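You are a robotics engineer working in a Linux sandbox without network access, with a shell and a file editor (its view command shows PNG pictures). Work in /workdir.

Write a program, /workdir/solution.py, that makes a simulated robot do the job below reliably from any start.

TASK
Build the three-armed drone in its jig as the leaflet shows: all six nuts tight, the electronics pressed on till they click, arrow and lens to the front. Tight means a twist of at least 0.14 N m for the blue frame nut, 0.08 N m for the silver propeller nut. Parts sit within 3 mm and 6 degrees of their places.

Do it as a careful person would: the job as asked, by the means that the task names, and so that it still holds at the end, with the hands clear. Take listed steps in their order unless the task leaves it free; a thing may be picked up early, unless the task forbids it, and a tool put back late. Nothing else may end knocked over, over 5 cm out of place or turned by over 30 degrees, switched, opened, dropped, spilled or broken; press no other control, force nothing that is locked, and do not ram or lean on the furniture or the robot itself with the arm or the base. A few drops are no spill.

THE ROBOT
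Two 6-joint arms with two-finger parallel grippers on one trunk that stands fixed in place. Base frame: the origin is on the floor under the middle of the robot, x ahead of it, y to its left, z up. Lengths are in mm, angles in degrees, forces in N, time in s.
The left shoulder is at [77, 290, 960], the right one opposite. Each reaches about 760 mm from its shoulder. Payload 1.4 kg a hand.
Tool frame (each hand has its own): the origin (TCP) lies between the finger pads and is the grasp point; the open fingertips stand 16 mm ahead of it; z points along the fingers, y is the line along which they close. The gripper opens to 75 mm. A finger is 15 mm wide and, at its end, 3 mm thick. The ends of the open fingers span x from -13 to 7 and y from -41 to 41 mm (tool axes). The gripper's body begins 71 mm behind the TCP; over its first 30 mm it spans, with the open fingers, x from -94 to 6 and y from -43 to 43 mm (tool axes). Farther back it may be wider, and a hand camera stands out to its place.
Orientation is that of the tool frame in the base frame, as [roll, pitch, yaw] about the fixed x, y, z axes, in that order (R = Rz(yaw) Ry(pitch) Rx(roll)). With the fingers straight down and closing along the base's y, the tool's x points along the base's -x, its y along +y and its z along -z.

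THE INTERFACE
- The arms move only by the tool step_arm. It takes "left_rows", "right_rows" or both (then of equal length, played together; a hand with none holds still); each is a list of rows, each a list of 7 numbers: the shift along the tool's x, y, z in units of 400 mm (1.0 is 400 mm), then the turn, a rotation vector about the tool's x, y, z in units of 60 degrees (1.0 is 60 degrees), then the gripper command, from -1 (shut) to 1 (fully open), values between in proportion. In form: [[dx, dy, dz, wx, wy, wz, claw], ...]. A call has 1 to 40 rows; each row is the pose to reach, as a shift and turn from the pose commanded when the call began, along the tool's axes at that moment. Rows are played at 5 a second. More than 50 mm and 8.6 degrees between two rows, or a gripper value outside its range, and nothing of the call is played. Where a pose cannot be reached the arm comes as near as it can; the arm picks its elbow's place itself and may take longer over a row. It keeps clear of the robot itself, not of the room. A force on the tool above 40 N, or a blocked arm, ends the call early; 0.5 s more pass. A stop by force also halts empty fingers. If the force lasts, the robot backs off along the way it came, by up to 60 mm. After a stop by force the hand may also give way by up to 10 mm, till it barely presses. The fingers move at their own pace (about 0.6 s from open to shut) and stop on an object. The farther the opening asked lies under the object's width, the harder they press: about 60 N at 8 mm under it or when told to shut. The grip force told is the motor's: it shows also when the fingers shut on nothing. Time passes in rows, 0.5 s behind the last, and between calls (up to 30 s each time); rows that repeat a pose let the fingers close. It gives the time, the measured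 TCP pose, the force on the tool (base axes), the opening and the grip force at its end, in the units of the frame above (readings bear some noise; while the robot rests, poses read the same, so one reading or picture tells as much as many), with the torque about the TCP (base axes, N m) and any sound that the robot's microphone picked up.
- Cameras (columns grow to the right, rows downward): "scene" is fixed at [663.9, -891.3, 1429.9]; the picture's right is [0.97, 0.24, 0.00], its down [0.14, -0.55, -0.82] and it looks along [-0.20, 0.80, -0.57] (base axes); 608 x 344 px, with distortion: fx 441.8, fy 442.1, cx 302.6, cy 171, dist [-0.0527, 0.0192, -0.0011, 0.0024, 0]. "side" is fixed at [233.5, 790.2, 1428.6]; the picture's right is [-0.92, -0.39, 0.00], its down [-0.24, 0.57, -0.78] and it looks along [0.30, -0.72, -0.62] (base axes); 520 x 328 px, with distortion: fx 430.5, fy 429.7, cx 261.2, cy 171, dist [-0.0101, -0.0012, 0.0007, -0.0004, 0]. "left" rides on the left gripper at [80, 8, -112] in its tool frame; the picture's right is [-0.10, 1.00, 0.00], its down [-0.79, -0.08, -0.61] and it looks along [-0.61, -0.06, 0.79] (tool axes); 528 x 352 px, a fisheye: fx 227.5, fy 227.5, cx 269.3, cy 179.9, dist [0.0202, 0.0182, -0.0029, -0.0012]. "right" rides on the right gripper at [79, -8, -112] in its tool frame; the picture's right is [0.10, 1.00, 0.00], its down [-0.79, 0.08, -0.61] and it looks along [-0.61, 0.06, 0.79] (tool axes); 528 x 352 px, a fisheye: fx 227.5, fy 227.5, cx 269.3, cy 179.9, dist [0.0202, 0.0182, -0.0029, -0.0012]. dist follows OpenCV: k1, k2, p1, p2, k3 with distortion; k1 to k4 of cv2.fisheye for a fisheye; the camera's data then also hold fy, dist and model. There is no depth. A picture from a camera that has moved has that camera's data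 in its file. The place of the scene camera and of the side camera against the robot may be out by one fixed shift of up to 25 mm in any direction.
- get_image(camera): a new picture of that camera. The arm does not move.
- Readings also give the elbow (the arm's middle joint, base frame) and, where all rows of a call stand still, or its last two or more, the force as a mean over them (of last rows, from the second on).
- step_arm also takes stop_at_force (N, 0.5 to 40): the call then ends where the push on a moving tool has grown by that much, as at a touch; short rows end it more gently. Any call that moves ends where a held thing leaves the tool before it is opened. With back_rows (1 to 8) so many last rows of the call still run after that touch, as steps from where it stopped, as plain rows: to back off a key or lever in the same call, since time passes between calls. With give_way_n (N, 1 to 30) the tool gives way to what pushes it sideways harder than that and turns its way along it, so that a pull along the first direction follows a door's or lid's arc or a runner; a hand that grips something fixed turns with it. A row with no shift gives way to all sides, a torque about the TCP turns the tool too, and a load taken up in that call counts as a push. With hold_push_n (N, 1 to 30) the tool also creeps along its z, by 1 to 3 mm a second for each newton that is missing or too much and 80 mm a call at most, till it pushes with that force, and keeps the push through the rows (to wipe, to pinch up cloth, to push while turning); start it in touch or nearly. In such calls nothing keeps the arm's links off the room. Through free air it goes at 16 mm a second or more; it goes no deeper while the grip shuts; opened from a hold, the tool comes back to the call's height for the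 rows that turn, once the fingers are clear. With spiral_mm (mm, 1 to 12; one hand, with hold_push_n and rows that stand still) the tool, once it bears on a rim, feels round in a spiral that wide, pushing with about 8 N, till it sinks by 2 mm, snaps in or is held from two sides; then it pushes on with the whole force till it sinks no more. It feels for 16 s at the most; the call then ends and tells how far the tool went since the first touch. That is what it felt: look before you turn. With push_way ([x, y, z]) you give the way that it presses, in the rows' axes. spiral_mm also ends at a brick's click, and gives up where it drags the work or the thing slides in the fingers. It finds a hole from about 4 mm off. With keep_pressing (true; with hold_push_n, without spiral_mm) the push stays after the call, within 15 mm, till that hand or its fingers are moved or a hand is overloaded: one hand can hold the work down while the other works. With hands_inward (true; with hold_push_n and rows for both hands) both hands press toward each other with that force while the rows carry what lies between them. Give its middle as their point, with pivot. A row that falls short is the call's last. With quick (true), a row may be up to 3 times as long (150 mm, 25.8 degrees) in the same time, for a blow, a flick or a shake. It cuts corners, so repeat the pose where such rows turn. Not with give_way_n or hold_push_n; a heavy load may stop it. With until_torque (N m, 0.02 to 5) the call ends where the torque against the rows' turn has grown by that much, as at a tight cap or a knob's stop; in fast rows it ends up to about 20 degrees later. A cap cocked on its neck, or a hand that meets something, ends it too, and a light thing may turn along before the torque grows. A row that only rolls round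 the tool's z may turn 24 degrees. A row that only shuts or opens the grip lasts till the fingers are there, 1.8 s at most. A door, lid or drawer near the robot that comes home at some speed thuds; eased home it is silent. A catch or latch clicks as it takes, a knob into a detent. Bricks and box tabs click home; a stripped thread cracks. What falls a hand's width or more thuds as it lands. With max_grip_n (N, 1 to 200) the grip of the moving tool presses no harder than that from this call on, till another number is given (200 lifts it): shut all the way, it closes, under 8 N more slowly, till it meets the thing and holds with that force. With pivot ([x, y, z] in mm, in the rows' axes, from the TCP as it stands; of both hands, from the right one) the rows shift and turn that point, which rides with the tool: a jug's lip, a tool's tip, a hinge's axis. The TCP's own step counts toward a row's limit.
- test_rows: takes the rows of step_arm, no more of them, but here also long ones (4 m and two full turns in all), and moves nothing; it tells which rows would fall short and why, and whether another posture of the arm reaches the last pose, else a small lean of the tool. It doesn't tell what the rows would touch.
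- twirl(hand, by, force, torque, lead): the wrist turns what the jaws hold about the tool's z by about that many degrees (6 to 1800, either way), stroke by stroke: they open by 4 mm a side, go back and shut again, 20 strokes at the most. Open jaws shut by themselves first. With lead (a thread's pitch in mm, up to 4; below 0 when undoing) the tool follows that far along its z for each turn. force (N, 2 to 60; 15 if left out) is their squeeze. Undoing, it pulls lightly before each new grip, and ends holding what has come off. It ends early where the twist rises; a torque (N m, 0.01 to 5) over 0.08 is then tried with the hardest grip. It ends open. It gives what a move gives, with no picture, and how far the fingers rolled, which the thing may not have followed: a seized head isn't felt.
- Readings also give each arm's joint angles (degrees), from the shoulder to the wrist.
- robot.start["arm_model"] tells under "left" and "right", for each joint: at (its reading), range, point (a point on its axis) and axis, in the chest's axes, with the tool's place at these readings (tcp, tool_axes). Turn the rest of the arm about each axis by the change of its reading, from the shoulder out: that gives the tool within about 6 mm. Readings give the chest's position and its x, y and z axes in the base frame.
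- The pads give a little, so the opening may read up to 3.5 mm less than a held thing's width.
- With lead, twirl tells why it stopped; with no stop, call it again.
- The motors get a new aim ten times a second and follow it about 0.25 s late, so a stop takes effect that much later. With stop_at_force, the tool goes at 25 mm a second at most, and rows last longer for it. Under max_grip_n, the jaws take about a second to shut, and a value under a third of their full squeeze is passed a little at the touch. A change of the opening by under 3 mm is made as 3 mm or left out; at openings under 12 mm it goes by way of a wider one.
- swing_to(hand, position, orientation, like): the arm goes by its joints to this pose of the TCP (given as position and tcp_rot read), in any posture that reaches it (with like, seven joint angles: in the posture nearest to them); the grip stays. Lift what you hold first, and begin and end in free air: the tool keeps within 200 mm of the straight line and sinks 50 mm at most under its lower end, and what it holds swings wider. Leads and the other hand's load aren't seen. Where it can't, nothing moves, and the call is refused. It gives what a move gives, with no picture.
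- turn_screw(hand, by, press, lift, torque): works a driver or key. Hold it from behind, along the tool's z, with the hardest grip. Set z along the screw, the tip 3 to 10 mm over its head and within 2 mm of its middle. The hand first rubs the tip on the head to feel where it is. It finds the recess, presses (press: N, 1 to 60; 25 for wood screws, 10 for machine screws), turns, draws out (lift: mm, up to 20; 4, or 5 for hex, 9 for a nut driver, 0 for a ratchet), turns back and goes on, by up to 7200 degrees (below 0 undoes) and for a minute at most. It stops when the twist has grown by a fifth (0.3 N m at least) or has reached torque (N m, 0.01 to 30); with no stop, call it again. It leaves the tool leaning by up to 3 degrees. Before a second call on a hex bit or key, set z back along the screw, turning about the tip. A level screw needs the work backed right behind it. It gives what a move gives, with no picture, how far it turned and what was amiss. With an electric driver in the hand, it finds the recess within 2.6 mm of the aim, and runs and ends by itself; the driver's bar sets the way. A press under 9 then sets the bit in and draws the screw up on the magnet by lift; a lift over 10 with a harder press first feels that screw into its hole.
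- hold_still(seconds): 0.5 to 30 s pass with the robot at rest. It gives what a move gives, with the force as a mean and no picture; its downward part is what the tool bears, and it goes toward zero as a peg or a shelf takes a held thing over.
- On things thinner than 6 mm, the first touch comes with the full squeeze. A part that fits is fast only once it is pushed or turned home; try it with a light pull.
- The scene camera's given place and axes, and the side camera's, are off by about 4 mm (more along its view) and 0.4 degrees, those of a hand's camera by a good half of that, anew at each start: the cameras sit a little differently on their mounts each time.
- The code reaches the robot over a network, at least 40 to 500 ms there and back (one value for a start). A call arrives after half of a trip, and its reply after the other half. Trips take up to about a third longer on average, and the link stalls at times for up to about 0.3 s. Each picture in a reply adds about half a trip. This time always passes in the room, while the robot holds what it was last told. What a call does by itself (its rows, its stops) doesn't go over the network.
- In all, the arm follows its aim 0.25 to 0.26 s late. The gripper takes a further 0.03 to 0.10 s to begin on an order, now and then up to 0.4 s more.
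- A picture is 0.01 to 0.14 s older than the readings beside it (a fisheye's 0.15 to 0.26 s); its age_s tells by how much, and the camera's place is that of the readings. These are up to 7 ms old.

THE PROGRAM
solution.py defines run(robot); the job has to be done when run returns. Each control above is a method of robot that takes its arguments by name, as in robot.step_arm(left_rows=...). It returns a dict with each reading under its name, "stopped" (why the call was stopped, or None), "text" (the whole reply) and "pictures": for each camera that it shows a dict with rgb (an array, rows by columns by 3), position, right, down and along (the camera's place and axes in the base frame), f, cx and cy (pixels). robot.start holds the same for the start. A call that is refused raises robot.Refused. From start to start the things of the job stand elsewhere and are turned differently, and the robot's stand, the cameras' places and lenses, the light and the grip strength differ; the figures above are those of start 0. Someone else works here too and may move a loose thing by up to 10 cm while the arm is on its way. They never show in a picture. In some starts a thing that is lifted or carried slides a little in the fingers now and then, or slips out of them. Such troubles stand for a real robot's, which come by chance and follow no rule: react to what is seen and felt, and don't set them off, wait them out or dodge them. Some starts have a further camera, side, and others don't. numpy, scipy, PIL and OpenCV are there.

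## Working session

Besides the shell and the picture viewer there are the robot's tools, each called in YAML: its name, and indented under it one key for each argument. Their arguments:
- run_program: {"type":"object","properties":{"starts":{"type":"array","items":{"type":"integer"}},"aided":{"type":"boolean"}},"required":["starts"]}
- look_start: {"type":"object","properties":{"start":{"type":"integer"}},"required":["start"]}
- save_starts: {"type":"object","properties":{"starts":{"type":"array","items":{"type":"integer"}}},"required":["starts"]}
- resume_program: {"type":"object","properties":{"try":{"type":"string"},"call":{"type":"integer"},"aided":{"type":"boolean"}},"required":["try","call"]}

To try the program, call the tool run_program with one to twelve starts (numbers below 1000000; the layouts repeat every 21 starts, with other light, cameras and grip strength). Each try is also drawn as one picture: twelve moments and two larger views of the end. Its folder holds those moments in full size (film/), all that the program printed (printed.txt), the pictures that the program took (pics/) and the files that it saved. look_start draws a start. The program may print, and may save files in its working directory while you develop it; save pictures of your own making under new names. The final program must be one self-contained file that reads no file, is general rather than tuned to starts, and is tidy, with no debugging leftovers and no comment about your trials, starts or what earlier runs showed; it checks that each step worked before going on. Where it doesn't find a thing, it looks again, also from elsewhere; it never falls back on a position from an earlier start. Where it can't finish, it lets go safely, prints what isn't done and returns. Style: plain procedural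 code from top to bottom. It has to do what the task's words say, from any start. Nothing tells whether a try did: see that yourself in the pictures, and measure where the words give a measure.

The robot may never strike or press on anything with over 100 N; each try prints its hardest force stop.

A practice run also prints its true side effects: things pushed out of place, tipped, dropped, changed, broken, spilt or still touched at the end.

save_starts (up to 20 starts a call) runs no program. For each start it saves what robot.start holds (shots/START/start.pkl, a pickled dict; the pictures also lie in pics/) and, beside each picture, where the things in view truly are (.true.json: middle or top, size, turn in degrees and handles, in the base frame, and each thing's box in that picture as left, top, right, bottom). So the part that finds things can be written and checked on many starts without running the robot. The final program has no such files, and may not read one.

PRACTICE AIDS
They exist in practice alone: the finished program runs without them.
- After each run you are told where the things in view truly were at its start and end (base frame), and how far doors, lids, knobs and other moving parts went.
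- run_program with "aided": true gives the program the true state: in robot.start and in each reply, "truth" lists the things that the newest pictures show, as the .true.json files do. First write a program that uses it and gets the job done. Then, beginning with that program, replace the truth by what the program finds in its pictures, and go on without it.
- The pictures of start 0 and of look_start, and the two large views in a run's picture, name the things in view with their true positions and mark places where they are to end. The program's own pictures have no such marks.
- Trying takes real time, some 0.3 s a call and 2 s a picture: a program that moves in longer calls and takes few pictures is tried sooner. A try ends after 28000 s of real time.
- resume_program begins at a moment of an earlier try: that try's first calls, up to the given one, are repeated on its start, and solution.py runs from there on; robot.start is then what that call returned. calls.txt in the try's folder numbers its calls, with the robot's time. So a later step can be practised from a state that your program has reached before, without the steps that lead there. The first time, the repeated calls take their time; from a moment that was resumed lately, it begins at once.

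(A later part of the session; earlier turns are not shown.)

```bash
cd /workdir; cat src/a_base.py src/b_solids.py src/c_models.py
```

```text
import functools

import cv2
import numpy as np
from scipy.spatial.transform import Rotation

# ---------------------------------------------------------------- poses (4 x 4 matrices; mm and degrees)

UP = np.array([0.0, 0.0, 1.0])


def pose(place=(0, 0, 0), turn=(0, 0, 0)):
    """A pose from a place and a rotation vector."""
    out = np.eye(4)
    out[:3, :3] = cv2.Rodrigues(np.radians(np.array(turn, float)))[0]
    out[:3, 3] = place
    return out


def inverse(a):
    out = np.eye(4)
    out[:3, :3] = a[:3, :3].T
    out[:3, 3] = -a[:3, :3].T @ a[:3, 3]
    return out


def carry(a, points):
    return np.asarray(points, float) @ a[:3, :3].T + a[:3, 3]


def turn_of(a):
    return Rotation.from_matrix(a[:3, :3]).as_rotvec(degrees=True)


def heading(a):
    return np.degrees(np.arctan2(a[1, 0] - a[0, 1], a[0, 0] + a[1, 1]))


def lean(a):
    return np.degrees(np.arccos(np.clip(a[2, 2], -1, 1)))


def about(point, shift=(0, 0, 0), turn=(0, 0, 0)):
    """The motion that turns about a point and then shifts."""
    return pose(np.add(point, shift), turn) @ pose(-np.asarray(point, float))


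def unit(v):
    return v / (np.linalg.norm(v, axis=-1, keepdims=True) + 1e-12)


def wrap(angle, period=360.0):
    return (angle + period / 2) % period - period / 2


# ---------------------------------------------------------------- shapes, made of convex solids

def rect(x0, x1, y0, y1):
    return np.array([[x0, y0], [x1, y0], [x1, y1], [x0, y1]], float)


def disc(radius, x=0.0, y=0.0, corners=16):
    a = np.arange(corners) * 2 * np.pi / corners
    radius *= 2 / (1 + np.cos(np.pi / corners)) if corners > 8 else 1
    return np.c_[x + radius * np.cos(a), y + radius * np.sin(a)]


def solid(outline, z0, z1, colour, top=None, at=None, trust=1.0):
    """A prism or frustum over a convex outline; trust is how much its edges count in a fit."""
    n = len(outline)
    top = outline if top is None else top
    v = np.r_[np.c_[outline, np.full(n, z0)], np.c_[top, np.full(n, z1)]]
    v = v if at is None else carry(at, v)
    i = np.arange(n)
    j = (i + 1) % n
    cap = np.cross(v[1] - v[0], v[2] - v[1])
    normals = unit(np.r_[np.cross(v[j + n] - v[i], v[i + n] - v[j]), [-cap, cap]])
    offsets = np.sum(normals * v[np.r_[i, 0, n]], 1)
    edges = np.r_[np.c_[i, j, i, np.full(n, n)], np.c_[i + n, j + n, i, np.full(n, n + 1)], np.c_[j, j + n, i, j]]
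    middle = (v.min(0) + v.max(0)) / 2
    return dict(v=v, normals=normals, offsets=offsets, edges=edges, colour=np.array(colour, float), trust=trust,
                middle=middle, radius=np.linalg.norm(v - middle, axis=1).max())


def rod(radius, z0, z1, colour, x=0.0, y=0.0, top=None, **more):
    return solid(disc(radius, x, y), z0, z1, colour, None if top is None else disc(top, x, y), **more)


def shape(solids, faint=False):
    """Solids with their edges packed into arrays."""
    return dict(solids=solids, faint=faint,
                a=np.concatenate([s["v"][s["edges"][:, 0]] for s in solids]),
                b=np.concatenate([s["v"][s["edges"][:, 1]] for s in solids]),
                n1=np.concatenate([s["normals"][s["edges"][:, 2]] for s in solids]),
                n2=np.concatenate([s["normals"][s["edges"][:, 3]] for s in solids]),
                owner=np.concatenate([np.full(len(s["edges"]), k) for k, s in enumerate(solids)]),
                middle=np.array([s["middle"] for s in solids]), radius=np.array([s["radius"] for s in solids]),
                colour=np.array([s["colour"] for s in solids]), trust=np.array([s["trust"] for s in solids]))


def merged(bodies):
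    """One shape, in base axes, of (shape, pose) bodies."""
    solids = []
    for form, at in bodies:
        for s in form["solids"]:
            normals = s["normals"] @ at[:3, :3].T
            solids.append(dict(s, v=carry(at, s["v"]), middle=carry(at, s["middle"]), normals=normals,
                               offsets=s["offsets"] + normals @ at[:3, 3]))
    return shape(solids)


def cast(bodies, eye, rays):
    """What each ray meets first among (shape, pose) bodies: distance, body, solid, normal and colour."""
    far = np.full(len(rays), np.inf)
    body, part = np.full(len(rays), -1), np.full(len(rays), -1)
    normal, colour = np.tile(UP, (len(rays), 1)), np.tile(np.array(MAT, float), (len(rays), 1))
    for b, (form, at) in enumerate(bodies):
        o, d = carry(inverse(at), eye), rays @ at[:3, :3]
        to = form["middle"] - o
        square = np.sum(to * to, 1) - form["radius"] ** 2
        near = (to @ d.T > np.sqrt(np.maximum(square, 0))[:, None]) | (square < 0)[:, None]
        for k in np.flatnonzero(near.any(1)):
            s, i = form["solids"][k], np.flatnonzero(near[k])
            slope = d[i] @ s["normals"].T + 1e-12
            t = (s["offsets"] - s["normals"] @ o) / slope
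            entry = np.where(slope < 0, t, -np.inf)
            face, t_in = entry.argmax(1), entry.max(1)
            hit = (t_in < np.where(slope > 0, t, np.inf).min(1)) & (t_in > 0) & (t_in < far[i])
            i = i[hit]
            far[i], body[i], part[i], colour[i] = t_in[hit], b, k, s["colour"]
            normal[i] = s["normals"][face[hit]] @ at[:3, :3].T
    return far, body, part, normal, colour * (0.74 + 0.26 * normal[:, 2:])

# ---------------------------------------------------------------- the kit (drone axes: x to the tail, z up)

MAT, WOOD, CARBON, STEEL, SILVER = (128, 128, 128), (205, 178, 125), (58, 58, 60), (160, 160, 160), (160, 152, 138)
BLUE, NAVY, RED, YELLOW, WHITE = (35, 95, 180), (45, 42, 110), (195, 40, 35), (215, 180, 30), (215, 215, 215)
GREEN, PURPLE, BRASS, BLACK, ORANGE = (35, 125, 60), (120, 70, 180), (160, 110, 35), (25, 25, 27), (230, 105, 35)
MAT_TOP, MAT_MIDDLE, MAT_HALF = 742.0, np.array([21.5, 7]), np.array([197.5, 367])
SYMMETRY = {"frame nut": 24, "battery": 2, "receiver": 2, "antenna": 24, "GPS": 24, "propeller": 2, "propeller nut": 24}
KIT = {"arm": 3, "plate": 1, "propeller": 3, "battery": 1, "controller": 1, "camera": 1, "frame nut": 3, "receiver": 1,
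       "antenna": 1, "GPS": 1, "propeller nut": 3}
STUDS = [(0, 44), (0, -44), (64, 0)]
PINS = [(0, 20), (0, -20), (40, 0)]
POCKETS = {"camera": (-76, 6, 8, 9.5), "battery": (-42, 0, 14, 27), "controller": (2, 0, 17, 17),
           "receiver": (38, 15, 7, 9)}


def chamfered(x0, x1, y, c):
    return np.array([[x0 + c, -y], [x1 - c, -y], [x1, c - y], [x1, y - c], [x1 - c, y], [x0 + c, y], [x0, y - c], [x0, c - y]])


def peg(radius, z0, z1, colour, x=0.0, y=0.0, trust=0.5):
    return [rod(radius, z0, z1 - 2, colour, x, y, trust=trust), rod(radius, z1 - 2, z1, colour, x, y, radius / 2, trust=0)]


def bore(radius, z, x=0.0, y=0.0, trust=1.0):
    return rod(radius, z - 1, z + 0.05, (14, 14, 20), x, y, trust=trust)


def jig_shape():
    solids = [solid(rect(-64.2, 64.2, -36.3, 36.3), -0.5, 5, WOOD), solid(rect(-18.3, 18.3, -135.2, 135.2), -0.5, 5, WOOD),
              solid(rect(60, 155.2, -18.3, 18.3), -0.5, 5, WOOD)]
    solids += [solid(rect(x - 10, x + 10, y - 10, y + 10), 5, 30, WOOD) for x, y in ((0, 118), (0, -118), (138.2, 0))]
    solids += [solid(rect(x - 8.2, x + 8.2, y - 8.2, y + 8.2), 5, 27.5, (135, 135, 130), trust=0.3)
               for x in (-50, 50) for y in (-22, 22)]
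    return shape(solids)


def table_shape():
    """The table top as it shows round the mat."""
    (x0, y0), (x1, y1) = MAT_MIDDLE - MAT_HALF, MAT_MIDDLE + MAT_HALF
    return shape([solid(side, -4, -3, (106, 84, 62), trust=0) for side in (
        rect(x0 - 90, x0, y0, y1), rect(x1, x1 + 90, y0, y1), rect(x0 - 90, x1 + 90, y0 - 90, y0), rect(x0 - 90, x1 + 90, y1, y1 + 90))])


def lower_plate_shape():
    solids = [solid(chamfered(-61.8, 75.6, 29.8, 2.5), 27.5, 30, CARBON), solid(rect(-11.8, 11.8, -55.7, 55.7), 27.5, 30, CARBON)]
    for stud, pin in zip(STUDS, PINS):
        solids += peg(2.5, 30, 55.5, STEEL, *stud) + [rod(2, 30, 38.4, STEEL, *pin, trust=0.4)]
    return shape(solids)


def plate_shape():
    solids = [solid(rect(-89.9, 75.9, -29.9, 29.9), 0, 2.5, CARBON), solid(rect(-11.9, 11.9, -55.9, 55.9), 0, 2.5, CARBON),
              *peg(2, 2.5, 36, BLACK, 38, -19, 1), rod(4.2, 2.5, 6, BRASS, -78, -21), rod(2.5, 6, 14.5, BRASS, -78, -21)]
    solids += [bore(2.5, 2.5, x, y, 0.3) for x, y in STUDS]
    for x, y, a, b in POCKETS.values():
        a, b = a + 0.5, b + 0.5
        solids += [solid(side, 2.5, 6, (84, 84, 88), trust=0.3) for side in (
            rect(x - a - 1.8, x - a, y - b - 1.8, y + b + 1.8), rect(x + a, x + a + 1.8, y - b - 1.8, y + b + 1.8),
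            rect(x - a, x + a, y - b - 1.8, y - b), rect(x - a, x + a, y + b, y + b + 1.8))]
    return shape(solids)


def propeller_shape():
    half = np.array([[5, 4.7], [15, 7.3], [27, 7.6], [40, 6.1], [47, 4.1], [50.5, 1]])
    blade = np.r_[half * [1, -1], half[::-1]]
    return shape([rod(7, 0, 8, ORANGE), bore(2, 8)] + [
        solid(blade, -0.4, 0.4, ORANGE, at=pose(turn=[0, 0, a]) @ pose([0, 0, 3.5], [17, 0, 0])) for a in (0, 180)])


SHAPES = {
    "jig": jig_shape(), "table": table_shape(), "lower plate": lower_plate_shape(), "plate": plate_shape(), "propeller": propeller_shape(),
    "arm": shape([solid(rect(-32, 74, -7, 7), 0, 8.8, NAVY), rod(13.3, 0, 8.8, NAVY, 82), rod(10.5, 8.8, 21.5, BLACK, 82, trust=0.3),
                  rod(11.6, 21.5, 24.4, RED, 82), *peg(2.6, 24.4, 43.5, STEEL, 82), solid(rect(29.8, 54, -5.9, 5.9), 8.8, 12.8, RED),
                  solid(rect(40.3, 44.1, -7.1, 7.1), 0, 13.4, YELLOW), bore(2.1, 8.8), bore(2.1, 8.8, -24)]),
    "frame nut": shape([rod(8.6, 0.7, 11.8, BLUE), rod(7, 0, 0.7, BLUE, trust=0), bore(2.3, 11.8)]),
    "propeller nut": shape([rod(8.1, 0, 11, (132, 127, 116)), rod(8.1, 11, 16, SILVER, top=5.5),
                            rod(5.5, 16, 19, SILVER, top=1.5)], faint=True),
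    "controller": shape([solid(chamfered(-17, 17, 17, 1.5), 0, 14, WHITE), solid(rect(-0.5, 11.3, -3.6, 3.6), 13, 14.1, RED),
                         solid(np.array([[-12.7, 0], [-0.5, -10.4], [-0.5, 10.4]]), 13, 14.1, RED)]),
    "battery": shape([solid(chamfered(-13.8, 13.8, 26.6, 1), 0, 17.5, YELLOW)]),
    "camera": shape([solid(rect(-8, 8, -9.3, 9.3), 0, 20, RED), rod(5.5, 8, 17.3, (35, 35, 35), at=pose([0, 0, 13], [0, -90, 0]))]),
    "receiver": shape([solid(rect(-6.8, 6.8, -8.8, 8.8), 0, 14, GREEN)]),
    "antenna": shape([rod(5.7, 0, 8, BRASS), rod(1.8, 8, 36.5, BLACK), rod(7.3, 36.5, 48, PURPLE), rod(7.3, 48, 51, PURPLE, top=4, trust=0.3)]),
    "GPS": shape([rod(5.3, 0, 10, BLACK), rod(12.7, 10, 16, (35, 35, 35)), rod(12.7, 16, 19.5, (40, 40, 40), top=9.7)]),
}


def finger_shape(opening):
    """The two fingers as the cameras show them, and the gripper's body, in the tool's axes."""
    solids = [solid(rect(-94, 14, -62, 62), -130, -62, (62, 62, 62), trust=0)]
    for side in (1, -1):
        tip, waist, root = (rect(x, 6.8, *sorted((side * (opening / 2 + a), side * (opening / 2 + b))))
                            for x, a, b in ((-4.3, 0, 2.1), (-25.3, 0, 6.9), (-66, 3.1, 29)))
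        solids += [solid(waist, -12.8, 13.9, (62, 62, 62), tip), solid(root, -62, -12.8, (62, 62, 62), waist, trust=0.3)]
    return shape(solids)
```

```bash
cd /workdir; cat src/d_vision.py src/e_kinematics.py
```

```text
# ---------------------------------------------------------------- pictures, and fitting shapes to them

TINTS = np.array([[1 / 3, 1 / 3, 1 / 3], [0.9, -0.9, 0.0], [0.45, 0.45, -0.9]])


def tints_of(rgb, faint=False):
    """Brightness and two tints. Bare metal shows best by its faint warmth, so for it that is drawn out."""
    tints = np.float32(rgb) @ np.float32(TINTS.T)
    if faint:
        level = tints[..., 0]
        return np.stack([0.4 * level + 60, 0.4 * tints[..., 1], 500 * np.clip(tints[..., 2] / (level + 20), -0.1, 0.17)], -1)
    return tints


def tint_image(view, faint):
    if faint not in view["tints"]:
        view["tints"][faint] = cv2.GaussianBlur(tints_of(view["rgb"], faint), (0, 0), 0.9 if faint else 0.5)
    return view["tints"][faint]


def make_view(picture):
    """A picture with its camera's pose and lens."""
    at = np.eye(4)
    at[:3, :3] = Rotation.from_matrix(np.c_[picture["right"], picture["down"], picture["along"]]).as_matrix()
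    at[:3, 3] = picture["position"]
    return dict(at=at, f=np.array([picture["f"], picture.get("fy", picture["f"])]), c=np.array([picture["cx"], picture["cy"]]),
                k=np.array(picture.get("dist", np.zeros(5)), float), fisheye=picture.get("model") == "fisheye",
                raw=picture["rgb"], hand=None, near=[])


def pixel_grid(view, stride):
    high, wide = view["raw"].shape[:2]
    return np.moveaxis(np.mgrid[0:high:stride, 0:wide:stride][::-1], 0, -1)


def on_level(view, pixels, height):
    """Where the rays through pixels meet a level plane; far off for those that point up."""
    eye, rays = view["at"][:3, 3], unproject(view, pixels)
    return eye + rays * ((height - eye[2]) / np.minimum(rays[:, 2], -0.01))[:, None]


def balance(view, jig=None, known=()):
    """Scales a view's colours so that the mat is mid grey."""
    pixels = pixel_grid(view, 7).reshape(-1, 2)
    colours, places = view["raw"][pixels[:, 1], pixels[:, 0]].astype(float), on_level(view, pixels, MAT_TOP)
    level = colours.mean(1)
    pale = (level > 60) & (level < 240) & (np.ptp(colours, axis=1) < 0.28 * level)
    pale &= cast([*view["near"], *known], view["at"][:3, 3], unproject(view, pixels))[1] < 0
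    choices = [np.linalg.norm(places[:, :2] - [450, 0], axis=1) < reach for reach in (280, 600, 1e6)]
    if jig is not None:
        choices.insert(0, (np.abs(carry(inverse(jig), places)[:, :2] - MAT_MIDDLE) < MAT_HALF - 12).all(1))
    grey = next((np.median(colours[pale & c], 0) for c in choices if (pale & c).sum() > 25), np.array(MAT))
    view.update(rgb=view["raw"] * np.float32(MAT / grey), tints={})
    return view


def project(view, points):
    p, k = carry(inverse(view["at"]), points), view["k"]
    if view["fisheye"]:
        r = np.hypot(p[..., 0], p[..., 1]) + 1e-9
        a = np.minimum(np.arctan2(r, p[..., 2]), 1.5)
        xy = p[..., :2] * (a * np.polyval(np.r_[k[3::-1], 1], a * a) / r)[..., None]
    else:
        x, y = np.moveaxis(np.clip(p[..., :2] / np.maximum(p[..., 2:], 1), -1.2, 1.2), -1, 0)
        r = x * x + y * y
        g = 1 + r * (k[0] + r * (k[1] + r * k[4]))
        xy = np.stack([x * g + 2 * k[2] * x * y + k[3] * (r + 2 * x * x),
                       y * g + 2 * k[3] * x * y + k[2] * (r + 2 * y * y)], -1)
    return xy * view["f"] + view["c"]


def unproject(view, pixels):
    xy, k = (np.reshape(pixels, (-1, 2)) - view["c"]) / view["f"], view["k"]
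    if view["fisheye"]:
        r, a = np.linalg.norm(xy, axis=1) + 1e-9, np.linspace(0, 1.5, 600)
        a = np.interp(r, a * np.polyval(np.r_[k[3::-1], 1], a * a), a)
        rays = np.c_[xy * (np.sin(a) / r)[:, None], np.cos(a)]
    else:
        rays = unit(np.c_[cv2.undistortPoints(xy[:, None], np.eye(3), k)[:, 0], np.ones(len(xy))])
    return rays @ view["at"][:3, :3].T


def in_picture(view, pixels, margin=4):
    high, wide = view["raw"].shape[:2]
    inside = (pixels > margin).all(-1) & (pixels[..., 0] < wide - 1 - margin) & (pixels[..., 1] < high - 1 - margin)
    return inside & (np.linalg.norm(pixels - [wide / 2, high / 2], axis=-1) < (wide / 2 - 12 if view["fisheye"] else wide))


def sample(image, pixels):
    grid = np.float32(pixels).reshape(len(pixels), -1, 2)
    return cv2.remap(image, grid, None, cv2.INTER_LINEAR, borderMode=cv2.BORDER_REPLICATE).reshape(
        pixels.shape[:-1] + image.shape[2:])


def outline(view, form, at, others=(), spacing=2.0, most=900):
    """Points on the edges of a shape that the view should show, with the step in colour to expect across each."""
    eye = view["at"][:3, 3]
    to = carry(inverse(at), eye) - form["a"]
    f1, f2 = np.sum(form["n1"] * to, 1) > 0, np.sum(form["n2"] * to, 1) > 0
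    crease = f1 & f2 & (np.sum(form["n1"] * form["n2"], 1) < 0.6)
    e = np.flatnonzero(((f1 != f2) | crease) & (form["trust"][form["owner"]] > 0))
    length = np.linalg.norm(form["b"][e] - form["a"][e], axis=1) / np.linalg.norm(to[e], axis=1) * view["f"][0]
    ends = np.cumsum(length)
    marks = np.arange(0.3, ends[-1], max(spacing, ends[-1] / most))
    k = np.searchsorted(ends, marks)
    e, share = e[k], 1 - (ends[k] - marks) / length[k]
    local = form["a"][e] + share[:, None] * (form["b"][e] - form["a"][e])
    points, along = carry(at, local), unit(form["b"][e] - form["a"][e]) @ at[:3, :3].T
    pixels, far = project(view, points), np.linalg.norm(points - eye, axis=1)
    across = unit(np.cross(points - eye, along)) * (0.7 * far / view["f"][0])[:, None]
    tangent = unit(project(view, points + 0.1 * along) - pixels)
    normal = np.c_[-tangent[:, 1], tangent[:, 0]]
    normal *= np.sign(np.sum(normal * (project(view, points + across) - pixels), 1))[:, None]
    met = cast([(form, at), *view["near"], *others], eye, unit(np.r_[points - across, points + across] - eye))
    depth, body, part, facing, colour = [m.reshape((2, len(e)) + m.shape[1:]) for m in met]
    own = (body == 0) & (part == form["owner"][e])
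    hidden = ~own & (depth < far - 2.5)
    plain = (np.abs(colour[0] - colour[1]).max(1) < 5) & (np.sum(facing[0] * facing[1], 1) > 0.8) & (body >= 0).all(0)
    plain |= form["faint"] & (body == 0).all(0)
    keep = own.any(0) & ~hidden.any(0) & ~plain & in_picture(view, pixels)
    found = dict(edge=e, local=local, pixels=pixels, normal=normal, trust=form["trust"][form["owner"][e]],
                 step=tints_of(colour[1], form["faint"]) - tints_of(colour[0], form["faint"]))
    return {name: values[keep] for name, values in found.items()}


def edge_strength(step, level, edges):
    """How well steps in colour (points x ... x 3) answer the expected ones."""
    form = (len(step),) + (1,) * (step.ndim - 2)
    want = edges["step"].reshape(form + (3,))
    sure = np.clip((np.linalg.norm(want, axis=-1) - 15) / 35, 0, 0.9)
    agree = np.maximum(np.sum(step * unit(want), -1), 0)
    return (sure * agree + 0.7 * (1 - sure) * np.linalg.norm(step, axis=-1)) * 150 / (level + 50)


def find_edges(image, edges, reach):
    """For each outline point, how far along its normal the picture shows the edge, and how clearly."""
    t = np.arange(-reach - 1, reach + 1.01, 0.5)
    line = sample(image, edges["pixels"][:, None] + t[:, None] * edges["normal"][:, None])
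    strength = edge_strength(line[:, 2:] - line[:, :-2], line[:, 1:-1, 0], edges)
    left, mid, right, t = strength[:, :-2], strength[:, 1:-1], strength[:, 2:], t[2:-2]
    peaks = np.where((mid >= left) & (mid > right), np.sqrt(mid) * np.exp(-0.5 * (t / (0.7 * reach)) ** 2), 0)
    i, k = np.arange(len(peaks)), peaks.argmax(1)
    left, mid, right = left[i, k], mid[i, k], right[i, k]
    fine = np.clip(0.25 * (right - left) / (2 * mid - left - right + 1e-6), -0.3, 0.3)
    return t[k] + fine, np.where(peaks[i, k] > 0, np.clip((mid - 2.5) / 9, 0, 1), 0)


def edge_rates(view, points, normal, pivot):
    """How far edge points move along their normals for each mm of shift and degree of turn about the pivot."""
    base = project(view, points)
    rate = np.stack([np.sum((project(view, points + 0.05 * d) - base) * normal, 1) / 0.05 for d in np.eye(3)], 1)
    return np.c_[rate, np.radians(np.cross(points - pivot, rate))]


def fit(views, form, at, slack, others=(), reaches=(4, 2.5, 1.5), pivot=None, prior=None, axes=np.eye(3)):
    """The pose at which a shape's edges lie on those in the views, the share that do, and the pose's covariance.

    slack holds how far (three mm, three degrees, along axes, about the pivot) the pose may lie from the prior.
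    """
    prior = at if prior is None else prior
    pivot = prior[:3, 3] if pivot is None else pivot
    frame = np.kron(np.eye(2), axes)
    stiff = frame @ np.diag(1 / np.square(np.maximum(slack, 1e-3))) @ frame.T
    moved = at @ inverse(prior)
    x = np.r_[carry(moved, pivot) - pivot, turn_of(moved)]
    share, normal_matrix = 0.0, stiff
    for reach in reaches:
        rates, gaps, clear, trust = [], [], [], []
        for view in views:
            edges = outline(view, form, at, others)
            if len(edges["edge"]) > 3:
                gap, seen = find_edges(tint_image(view, form["faint"]), edges, reach)
                rates.append(edge_rates(view, carry(at, edges["local"]), edges["normal"], pivot + x[:3]))
                gaps.append(gap), clear.append(seen), trust.append(edges["trust"])
        if not rates:
            return at, 0.0, np.linalg.inv(stiff)
        rates, gaps, clear, trust = map(np.concatenate, (rates, gaps, clear, trust))
        step = np.zeros(6)
        for scale in np.geomspace(0.6 * reach, max(0.15 * reach, 0.35), 6):
            weight = clear * trust / (1 + ((gaps - rates @ step) / scale) ** 2) ** 2 / max(0.5, scale) ** 2
            normal_matrix = (rates.T * weight) @ rates + stiff
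            step = np.linalg.solve(normal_matrix, (rates.T * weight) @ gaps - stiff @ x)
        x = x + step
        at = about(pivot, x[:3], x[3:]) @ prior
        share = np.sum(trust * np.minimum(2 * clear, 1) * (np.abs(gaps - rates @ step) < 0.9 + 0.4 * form["faint"])) / np.sum(trust)
    return at, share, np.linalg.inv(normal_matrix)


def slide(view, form, at, span, others=(), rolls=(0,)):
    """The shape's pose after the turn about the camera that best lays its outline on the picture."""
    eye, best = view["at"][:3, 3], (-1, at)
    edges = outline(view, form, at, others, most=450)
    if len(edges["edge"]) < 8:
        return at
    stride = 1.0 if span < 12 else 2.0
    soft = cv2.GaussianBlur(tint_image(view, form["faint"]), (0, 0), 0.6 * stride)
    points = carry(at, edges["local"])
    centre = points.mean(0)
    sight = unit(centre - eye)
    side = unit(np.cross(sight, view["at"][:3, 1]))
    basis = np.array([side, np.cross(sight, side)]) * np.degrees(1 / view["f"][0])
    flow = np.stack([project(view, carry(about(eye, turn=b), points)) - edges["pixels"] for b in basis], 1)
    line = np.arange(-span, span + 0.1, stride)
    grid = np.stack(np.meshgrid(line, line), -1).reshape(-1, 2)
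    for roll in rolls:
        rolled = about(eye, turn=sight * roll)
        spots = project(view, carry(rolled, points))[:, None] + grid @ flow
        a, b = (sample(soft, spots + s * stride * edges["normal"][:, None]) for s in (-0.8, 0.8))
        score = edges["trust"] @ np.tanh(edge_strength(b - a, (a[..., 0] + b[..., 0]) / 2, edges) / 30)
        score *= 1 - 0.12 * np.sum(grid ** 2, 1) / span ** 2
        if score.max() > best[0]:
            best = (score.max(), about(eye, turn=grid[score.argmax()] @ basis) @ rolled @ at)
    return best[1]


# ---------------------------------------------------------------- the arms' geometry

HANDS = ("left", "right")
SHOULDER = {"left": np.array([60.0, 300, 960]), "right": np.array([60.0, -300, 960])}
UPPER, FORE, BEND, WRIST, HAND, STEP = 264.0, 252.24, 13.76, 74.0, 166.6, 44.0


def tool_at(place, yaw=0.0, pitch=0.0):
    """The tool pose with level closing line whose fingers point down, and by pitch toward the heading yaw."""
    return pose(place, [0, 0, yaw]) @ pose(turn=[0, 180 - pitch, 0])


def joints_for(hand, at):
    """Joint angles for tool poses (... x 4 x 4), and how many mm of stretch the arm has left."""
    x, z = at[..., :3, 0], at[..., :3, 2]
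    w = at[..., :3, 3] - STEP * x - HAND * z - SHOULDER[hand]
    swing = np.arctan2(w[..., 1], w[..., 0])
    out = np.stack([np.cos(swing), np.sin(swing), 0 * swing], -1)
    across = np.cross(UP, out)
    dip = np.arctan2(np.sum(z * out, -1), z[..., 2]) % (2 * np.pi)
    r, h = np.hypot(w[..., 0], w[..., 1]) - 20 - WRIST * np.sin(dip), w[..., 2] - WRIST * np.cos(dip)
    elbow = np.arccos(np.clip((r * r + h * h - UPPER ** 2 - FORE ** 2) / (2 * UPPER * FORE), -1, 1))
    lift = np.arctan2(r, h) - np.arctan2(FORE * np.sin(elbow), UPPER + FORE * np.cos(elbow))
    x0 = np.cos(dip)[..., None] * out - np.sin(dip)[..., None] * UP
    roll = np.arctan2(np.sum(x * np.cross(z, x0), -1), np.sum(x * x0, -1))
    q = np.stack([swing, lift, elbow, dip - lift - elbow, np.arcsin(np.clip(np.sum(z * across, -1), -1, 1)), roll], -1)
    return np.degrees(q) + [0, 0, BEND, -BEND, 90, 0], UPPER + FORE - np.hypot(r, h)


def tool_for(hand, q):
    swing, lift, elbow, wrist, sway, roll = np.radians(q)
    out, across = np.array([np.cos(swing), np.sin(swing), 0]), np.array([-np.sin(swing), np.cos(swing), 0])
    upper, fore, last = (np.sin(a) * out + np.cos(a) * UP for a in (lift, lift + elbow - np.radians(BEND), lift + elbow + wrist))
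    z, x0 = np.sin(sway) * last - np.cos(sway) * across, np.cross(across, last)
    x = np.cos(roll) * x0 + np.sin(roll) * np.cross(z, x0)
    at = np.eye(4)
    at[:3, :3] = np.c_[x, np.cross(z, x), z]
    at[:3, 3] = SHOULDER[hand] + 20 * out + UPPER * upper + FORE * fore + WRIST * last + HAND * z + STEP * x
    return at


def ease(hand, at):
    """How much room (about mm or degrees) tool poses leave to the arm's limits; below 0 they are out of reach."""
    q, stretch = joints_for(hand, at)
    return np.min([stretch, 88 - abs(q[..., 3]), 85 - abs(q[..., 4] - 90), 118 - abs(q[..., 5]), 165 - q[..., 2],
                   100 - abs(q[..., 0]), q[..., 1] + 40], 0)
```

```bash
cd /workdir; cat src/f_motion.py src/g_finding.py
```

```text
# ---------------------------------------------------------------- moving and looking with a hand
# The readings differ from the true pose by six joint offsets, sag at three joints and a shift of the whole arm.
# One Kalman filter learns these for both arms, and the jig's x, y and heading, from pictures of the jig.

ERRORS = np.array([0, -0.35, 0.5, 0, 0, 0, 0.5, -0.4, 0.9, 0, 0, 1.5])
ERRORS_SPREAD = np.array([0.7, 0.5, 0.5, 2.2, 1.8, 2, 0.2, 0.2, 0.25, 15, 8, 4])
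ERRORS_DRIFT = np.array([0.04, 0.04, 0.04, 0.08, 0.08, 0.08, 0.02, 0.02, 0.02, 0.15, 0.15, 0.15])
OWN = {"left": slice(3, 15), "right": slice(15, 27)}
PLAY = np.array([0.15, 0.12, 0.15, 0.25, 0.25, 0.3])
STIFFNESS = np.array([1400, 1400, 1400, 175, 175, 175])  # N mm per degree


class Setback(Exception):
    """A step did not work; the text tells why."""


def gap(a, b):
    """Shift and turn from pose b to pose a."""
    return np.r_[a[:3, 3] - b[:3, 3], turn_of(a @ inverse(b))]


def raised(at, height):
    return pose([0, 0, height]) @ at


def take_readings(job, reply):
    for hand in HANDS:
        if hand + "_position" in reply:
            read = pose(reply[hand + "_position"])
            read[:3, :3] = Rotation.from_euler("xyz", reply[hand + "_tcp_rot"], degrees=True).as_matrix()
            job[hand].update(read=read, width=reply[hand + "_gripper_width"], force=np.array(reply[hand + "_ft_force"]),
                             torque=np.array(reply[hand + "_wrist_torque"]))


def joint_errors(q, errors):
    wrist = 0.5 * np.sin(np.radians(q[1] + q[2] + q[3]))
    elbow = 0.63 * np.sin(np.radians(q[1] + q[2] - BEND)) + wrist
    return errors[:6] + np.r_[0, errors[6:9] * [0.66 * np.sin(np.radians(q[1])) + elbow, elbow, 2 * wrist], 0, 0]


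def true_pose(job, hand, read=None, model=None):
    read, errors = job[hand]["read"] if read is None else read, (job["model"] if model is None else model)[OWN[hand]]
    q = joints_for(hand, read)[0]
    return pose(errors[9:]) @ tool_for(hand, q + joint_errors(q, errors)) @ inverse(tool_for(hand, q)) @ read


def wish(job, hand):
    """The true pose that the present command stands for."""
    return true_pose(job, hand, job[hand]["aim"])


def command_for(job, hand, at):
    errors = job["model"][OWN[hand]]
    q = read = joints_for(hand, pose(-errors[9:]) @ at)[0]
    for _ in range(2):
        read = q - joint_errors(read, errors)
    return tool_for(hand, read)


def line(a, b, step=40.0, turn=7.0):
    """Poses in a straight line from a (left out) to b."""
    way = gap(b, a)
    n = int(max(np.linalg.norm(way[:3]) / step, np.linalg.norm(way[3:]) / turn)) + 1
    return [about(a[:3, 3], way[:3] * k / n, way[3:] * k / n) @ a for k in range(1, n + 1)]


def move(job, hand, way, **options):
    """Plays a way of true tool poses as rows; a number in it sets the opening. Tells whether all rows were played."""
    arm = job[hand]
    aims, longest = [(arm["aim"], arm["opening"])], 3 if options.get("quick") else 1
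    for step in way:
        aim, opening = aims[-1]
        aims += [(at, opening) for at in line(aim, command_for(job, hand, step), 48 * longest, 8.3 * longest)
                 ] if np.ndim(step) else [(aim, step)]
    for first in range(1, len(aims), 40):
        steps = [(inverse(arm["aim"]) @ aim, opening) for aim, opening in aims[first:first + 40]]
        rows = [np.r_[at[:3, 3] / 400, turn_of(at) / 60, np.clip(opening / 37.5 - 1, -1, 1)].tolist() for at, opening in steps]
        reply = job["robot"].step_arm(**{hand + "_rows": rows}, **options)
        take_readings(job, reply)
        job["heard"] += reply["text"] + "\n"
        arm["aim"], arm["opening"] = aims[first + len(steps) - 1]
        short = bool(reply["stopped"]) or any("out of reach" in name for name in reply)
        arm["aim"] = arm["read"] if short else arm["aim"]
        if arm["held"] and arm["opening"] == 0 and ("left the tool" in reply["text"] or arm["width"] < 0.5 * arm["held"]["width"] - 1):
            part, arm["held"] = arm["held"], None
            forget(job, part, true_pose(job, hand)[:3, 3])
            raise Setback(f"the {part['kind']} slipped out of the fingers")
        if short:
            return False
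    return True


def forget(job, part, place):
    """Strikes a part from the list of known ones, and notes where to look for it first."""
    job["parts"] = [p for p in job["parts"] if p is not part]
    job["lost"].append(place)


def pushed(hand, at, point, force):
    """The pose to wish for so that a hand that is stopped at a pose pushes straight down at a point with a force."""
    q, tip = joints_for(hand, at)[0], pose(carry(inverse(at), point))
    levers = np.degrees(rates_of(lambda q: tool_for(hand, q) @ tip, q)[2])
    return tool_for(hand, q - force * levers / STIFFNESS)


def slide_to(job, hand, at, step=40.0, rest=0, **options):
    return move(job, hand, line(wish(job, hand), at, step) + [at] * rest, **options)


def find_mount(job, hand, picture):
    """The camera's pose on its hand, corrected by where the picture shows the fingers."""
    view, fingers = balance(make_view(picture)), finger_shape(job[hand]["width"])
    view["at"] = inverse(job[hand]["read"]) @ view["at"]
    at, share, _ = fit([view], fingers, slide(view, fingers, np.eye(4), 8), [2, 2, 3, 0.25, 0.25, 0.25], reaches=(4, 3, 2, 1.5),
                       pivot=view["at"][:3, 3], prior=np.eye(4), axes=view["at"][:3, :3])
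    return inverse(at) @ view["at"] if share > 0.4 else view["at"]


def place_view(job, view, tool):
    arm = job[view["hand"]]
    view.update(tool=tool, at=tool @ arm["mount"], near=[(finger_shape(view["width"]), tool)])


def snap(job, hand, picture=None):
    """A picture of a hand's camera, placed by the readings."""
    view = make_view(picture or job["robot"].get_image(camera=hand)["pictures"][hand])
    view.update(hand=hand, read=job[hand]["read"], width=job[hand]["width"], seen=None)
    place_view(job, view, true_pose(job, hand))
    return balance(view, job["jig"], bodies(job, near=view["tool"][:3, 3]) + carried(job, view))


def bodies(job, *left_out, near=None, radius=260):
    """Shapes and poses of the jig and of the parts that stand somewhere."""
    out = [(SHAPES[p["kind"]], p["at"]) for p in job["parts"] if p["state"] != "held"
           and not any(p is q for q in left_out) and (near is None or np.linalg.norm(p["at"][:3, 3] - near) < radius)]
    return out if job["jig"] is None else [(SHAPES["jig"], job["jig"])] + out


def carried(job, view):
    part = job[view["hand"]]["held"]
    return [(SHAPES[part["kind"]], view["tool"] @ part["grip"])] if part else []


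def rates_of(function, x):
    base = function(x)
    return np.array([gap(function(x + 0.01 * d), base) / 0.01 for d in np.eye(len(x))]).T


def learn(job, mismatch, cov):
    """Updates the model so that a pair of poses that depend on it agrees, unless they are far too far apart."""
    rates = rates_of(lambda model: mismatch(model)[0], job["model"]) - rates_of(lambda model: mismatch(model)[1], job["model"])
    error, weight = gap(*mismatch(job["model"])), np.linalg.inv(rates @ job["doubt"] @ rates.T + cov)
    if error @ weight @ error < 60:
        gain = job["doubt"] @ rates.T @ weight
        job.update(model=job["model"] - gain @ error, doubt=job["doubt"] - gain @ rates @ job["doubt"])
    else: say("OUTLIER", error)  #DBG


def jig_pose(model):
    return pose([model[0], model[1], MAT_TOP + 1], [0, 0, model[2]])


def fitted(job):
    return [(SHAPES[p["kind"]], p["at"]) for p in job["parts"] if p["state"] == "fitted"]


def sight_jig(job, view, wide=False):
    """The tool pose at which the jig and the drone lie on a picture, its covariance and the share of edges found."""
    form, at = merged([(SHAPES["jig"], job["jig"]), *fitted(job)]), np.eye(4)
    others = [(SHAPES[p["kind"]], p["at"]) for p in job["parts"] if p["state"] == "loose"] + carried(job, view)
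    if len(outline(view, form, at, others)["edge"]) < 90:
        return view["tool"], None, 0
    start = slide(view, form, at, *((36, others, (-5, -2.5, 0, 2.5, 5)) if wide else (8, others)))
    found, share, cov = fit([view], form, start, [12, 12, 12, 5, 5, 5] if wide else [2, 2, 2, 0.7, 0.7, 0.7], others,
                            (8, 6, 4, 3, 2, 1.5) if wide else (4, 3, 2, 1.5), view["tool"][:3, 3], at)
    return inverse(found) @ view["tool"], 6 * cov, share


def anchor(job, view, wide=False):
    """Places a view by the jig, if it shows, and learns from that. Tells whether it did."""
    tool, cov, share = sight_jig(job, view, wide)
    if share > 0.5:
        hand, seen = view["hand"], inverse(job["jig"]) @ tool
        play = rates_of(lambda q: tool_for(hand, q), joints_for(hand, view["read"])[0]) * PLAY
        job["doubt"][OWN[hand], OWN[hand]] += np.diag(ERRORS_DRIFT ** 2)
        learn(job, lambda model: (jig_pose(model) @ seen, true_pose(job, hand, view["read"], model)),
              cov + play @ play.T + np.diag([0.2, 0.2, 0.2, 0.02, 0.02, 0.02]))
        place_view(job, view, tool)
        view["seen"] = seen
    return share > 0.5


def observe(job, hand):
    view = snap(job, hand)
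    anchor(job, view)
    return view

# ---------------------------------------------------------------- finding things by their colours

# Ranges of hue, saturation and value.
COLOURS = {"wood": (32, 47, 0.17, 0.5, 115, 999), "blue": (208, 229, 0.38, 1, 75, 999), "navy": (231, 255, 0.3, 1, 35, 999),
           "purple": (256, 290, 0.3, 1, 60, 999), "red": (-12, 12, 0.42, 1, 60, 999), "orange": (13, 29, 0.6, 1, 130, 999),
           "yellow": (43, 58, 0.52, 1, 85, 999), "green": (100, 165, 0.3, 1, 40, 999), "white": (-20, 340, 0, 0.15, 178, 999),
           "dark": (-20, 340, 0, 0.4, 0, 90), "metal": (-20, 340, 0, 0.27, 75, 205)}
CELL = 2.0


def has_colour(rgb, name):
    hue, saturation, value = np.moveaxis(cv2.cvtColor(np.float32(rgb), cv2.COLOR_RGB2HSV), -1, 0)
    a, b, c, d, e, f = COLOURS[name]
    return ((hue - a) % 360 <= b - a) & (c <= saturation) & (saturation <= d) & (e <= value) & (value <= f)


def colour_mask(view, name):
    """The pixels of a colour; metal is told from the mat by being a little warmer than its surroundings."""
    if name not in view:
        rgb = cv2.GaussianBlur(view["rgb"], (0, 0), 1.0 if name == "metal" else 0.6)
        view[name] = has_colour(rgb, name)
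        if name == "metal":
            warmth = tint_image(view, True)[..., 2]
            view[name] &= warmth > np.clip(cv2.medianBlur(np.uint8(warmth + 50), 45), 35, 60) - 34.0
            view[name] &= cv2.dilate(warmth, np.ones((3, 3))) < 75
    return np.float32(view[name])


def level_grid(half):
    return np.pad(np.moveaxis(np.mgrid[-half[0]:half[0] + 0.1:CELL, -half[1]:half[1] + 0.1:CELL], 0, -1), ((0, 0), (0, 0), (0, 1)))


def top_view(form, rest):
    """A resting shape as seen from above: for its main colours their name, height and cells, and all of its cells."""
    floor = level_grid([CELL * (np.linalg.norm(carry(rest, form["a"])[:, :2], axis=1).max() // CELL + 5)] * 2)
    far, body, part = (m.reshape(floor.shape[:2]) for m in cast([(form, rest)], 1e5 * UP, unit(floor.reshape(-1, 3) - 1e5 * UP))[:3])
    layers = [(name, has_colour(form["colour"][part], name) & (body >= 0)) for name in COLOURS]
    layers = [(name, own) for name, own in layers if own.sum() > (0.9 if name == "metal" else 0.1) * (body >= 0).sum()]
    return [(name, np.median(1e5 - far[own]), np.float32(own)) for name, own in layers], np.float32(body >= 0)


def colour_map(views, name, area, half):
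    """How much the views show a colour at each cell of a level area around a pose."""
    cells, total, weights = carry(area, level_grid(half)), 0, 1e-4
    for view in views:
        to = view["at"][:3, 3] - cells[::3, ::3]
        sharp = (to[..., 2] / np.linalg.norm(to, axis=-1) ** 3 * view["f"][0] ** 2) ** 1.5
        both = cv2.warpAffine(np.float32(np.dstack([project(view, cells[::3, ::3]), sharp])), 3 * np.eye(2, 3), cells.shape[1::-1],
                              borderMode=cv2.BORDER_REPLICATE)
        weight = both[..., 2] * cv2.remap(view["free"], both[..., :2], None, cv2.INTER_LINEAR)
        total, weights = total + weight * sample(colour_mask(view, name), both[..., :2]), weights + weight
    return np.float32(total / weights)


def mask_out(view, known):
    """Takes the pixels that known things cover out of the view's free ones."""
    if "free" not in view:
        pixels = pixel_grid(view, 2)
        view.update(rays=unproject(view, pixels), free=np.float32(in_picture(view, pixel_grid(view, 1), 1)))
    high, wide = view["free"].shape
    clear = np.float32(cast(known, view["at"][:3, 3], view["rays"])[1] < 0).reshape((high + 1) // 2, -1)
    view["free"] *= cv2.resize(cv2.erode(clear, np.ones((3, 3))), (wide, high), interpolation=cv2.INTER_NEAREST)


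def search(views, form, rest, area, half, yaws, count):
    """The poses in an area at which a shape's colours match the views best, with their scores."""
    layers, whole = top_view(form, rest)
    maps = [colour_map(views, name, raised(area, height), half) for name, height, own in layers]
    ring = cv2.dilate(whole, np.ones((9, 9))) - cv2.dilate(whole, np.ones((3, 3)))
    best = turn = -np.ones_like(maps[0])
    for yaw in yaws:
        spin = cv2.getRotationMatrix2D((len(whole) // 2,) * 2, float(yaw), 1)
        patterns = [cv2.warpAffine(own / own.sum() - 0.8 * ring / ring.sum() - 0.3 * (whole - own) / whole.sum(), spin, own.shape)
                    for name, height, own in layers]
        scores = [cv2.filter2D(seen, -1, pattern, borderType=cv2.BORDER_CONSTANT) for seen, pattern in zip(maps, patterns)]
        score = (np.mean(scores, 0) + np.min(scores, 0)) / 2
        best, turn = np.maximum(score, best), np.where(score > best, yaw, turn)
    peaks = np.argwhere((best == cv2.dilate(best, np.ones((9, 9)))) & (best > 0.1))
    peaks = sorted(map(tuple, peaks), key=lambda cell: -best[cell])[:count]
    return [(best[cell], area @ pose([*(np.array(cell) * CELL - half), 0], [0, 0, turn[cell]]) @ rest) for cell in peaks]


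def refit(job, part, views, slack, span=0):
    """Corrects a standing part's pose from views. Tells what share of its edges is where it should be."""
    form = SHAPES[part["kind"]]
    others = bodies(job, part, near=part["at"][:3, 3]) + carried(job, views[-1]) + [(SHAPES["table"], job["jig"])]
    start = slide(views[-1], form, part["at"], span, others) if span else part["at"]
    at, share, _ = fit(views, form, start, slack, others, (5, 3, 2, 1.5) if span else (3, 2, 1.5),
                       carry(part["at"], form["middle"].mean(0)), part["at"])
    if share > 0.3:
        part["at"] = at
    return share


def best_views(views, form, at):
    """The three views that show a shape best, the best one last."""
    points = carry(at, form["middle"])

    def worth(view):
        to = view["at"][:3, 3] - points
        return np.mean(sample(view["free"], project(view, points)) * to[:, 2] / np.linalg.norm(to, axis=1) ** 3)
    ranked = sorted(views, key=worth)[-3:]
    return [view for view in ranked if worth(view) >= 0.3 * worth(ranked[-1])]


def missing(job, kind):
    return KIT[kind] - sum(part["kind"] == kind for part in job["parts"])


def confirm(job, kind, at, views):
    """The part near a pose, or turned on the spot, that fits the best views best, and the share of its edges found."""
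    form, best = SHAPES[kind], (0, None)
    views, middle = best_views(views, form, at), carry(at, (form["a"].min(0) + form["a"].max(0)) / 2)
    slack = [4, 4, 6, 4, 4, 8] if kind == "plate" else [4, 4, 0.7, 1, 1, 8]
    for yaw in {"plate": (0, 180), "camera": (0, 90, 180, 270), "controller": (0, 90, 180, 270), "receiver": (0, 90)}.get(kind, (0,)):
        for height in (0, 6) if kind == "plate" else (0,):
            trials = [dict(kind=kind, state="loose", at=about(middle, height * UP, yaw * UP) @ at) for view in views]
            share = np.mean([refit(job, part, [view], slack, 5) for part, view in zip(trials, views)])
            best = (share, trials[-1]) if share > best[0] else best
    return best


def find_parts(job, views, area, half):
    """Looks in the views for the parts whose place is not known."""
    for view in views:
        view.pop("free", None)
        mask_out(view, view["near"] + bodies(job) + carried(job, view))
    for kind in KIT:
        if missing(job, kind):
            form, yaws = SHAPES[kind], range(0, 360 // SYMMETRY.get(kind, 1), 8 if kind in ("arm", "plate", "propeller") else 15)
            found = search(views, form, np.eye(4), area, half, yaws, missing(job, kind) + (7 if kind == "propeller nut" else 2))
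            found = [(score, *confirm(job, kind, at, views)) for score, at in found if score > 0.4 * found[0][0]]
            for score, share, part in sorted(found, key=lambda entry: -entry[0] - 2 * entry[1]):
                apart = share > 0.3 and all(np.linalg.norm(p["at"][:3, 3] - part["at"][:3, 3]) > 14 for p in job["parts"] if p["kind"] == kind)
                take = missing(job, kind) and apart and score + 2 * share > 1.45 + 0.35 * form["faint"]
                if part: say("  found" if take else "     no", kind, score, share, part["at"][:3, 3], heading(part["at"]), lean(part["at"]))  #DBG
                if take:
                    job["parts"].append(part)
                    for view in views:
                        mask_out(view, [(form, part["at"])])
```

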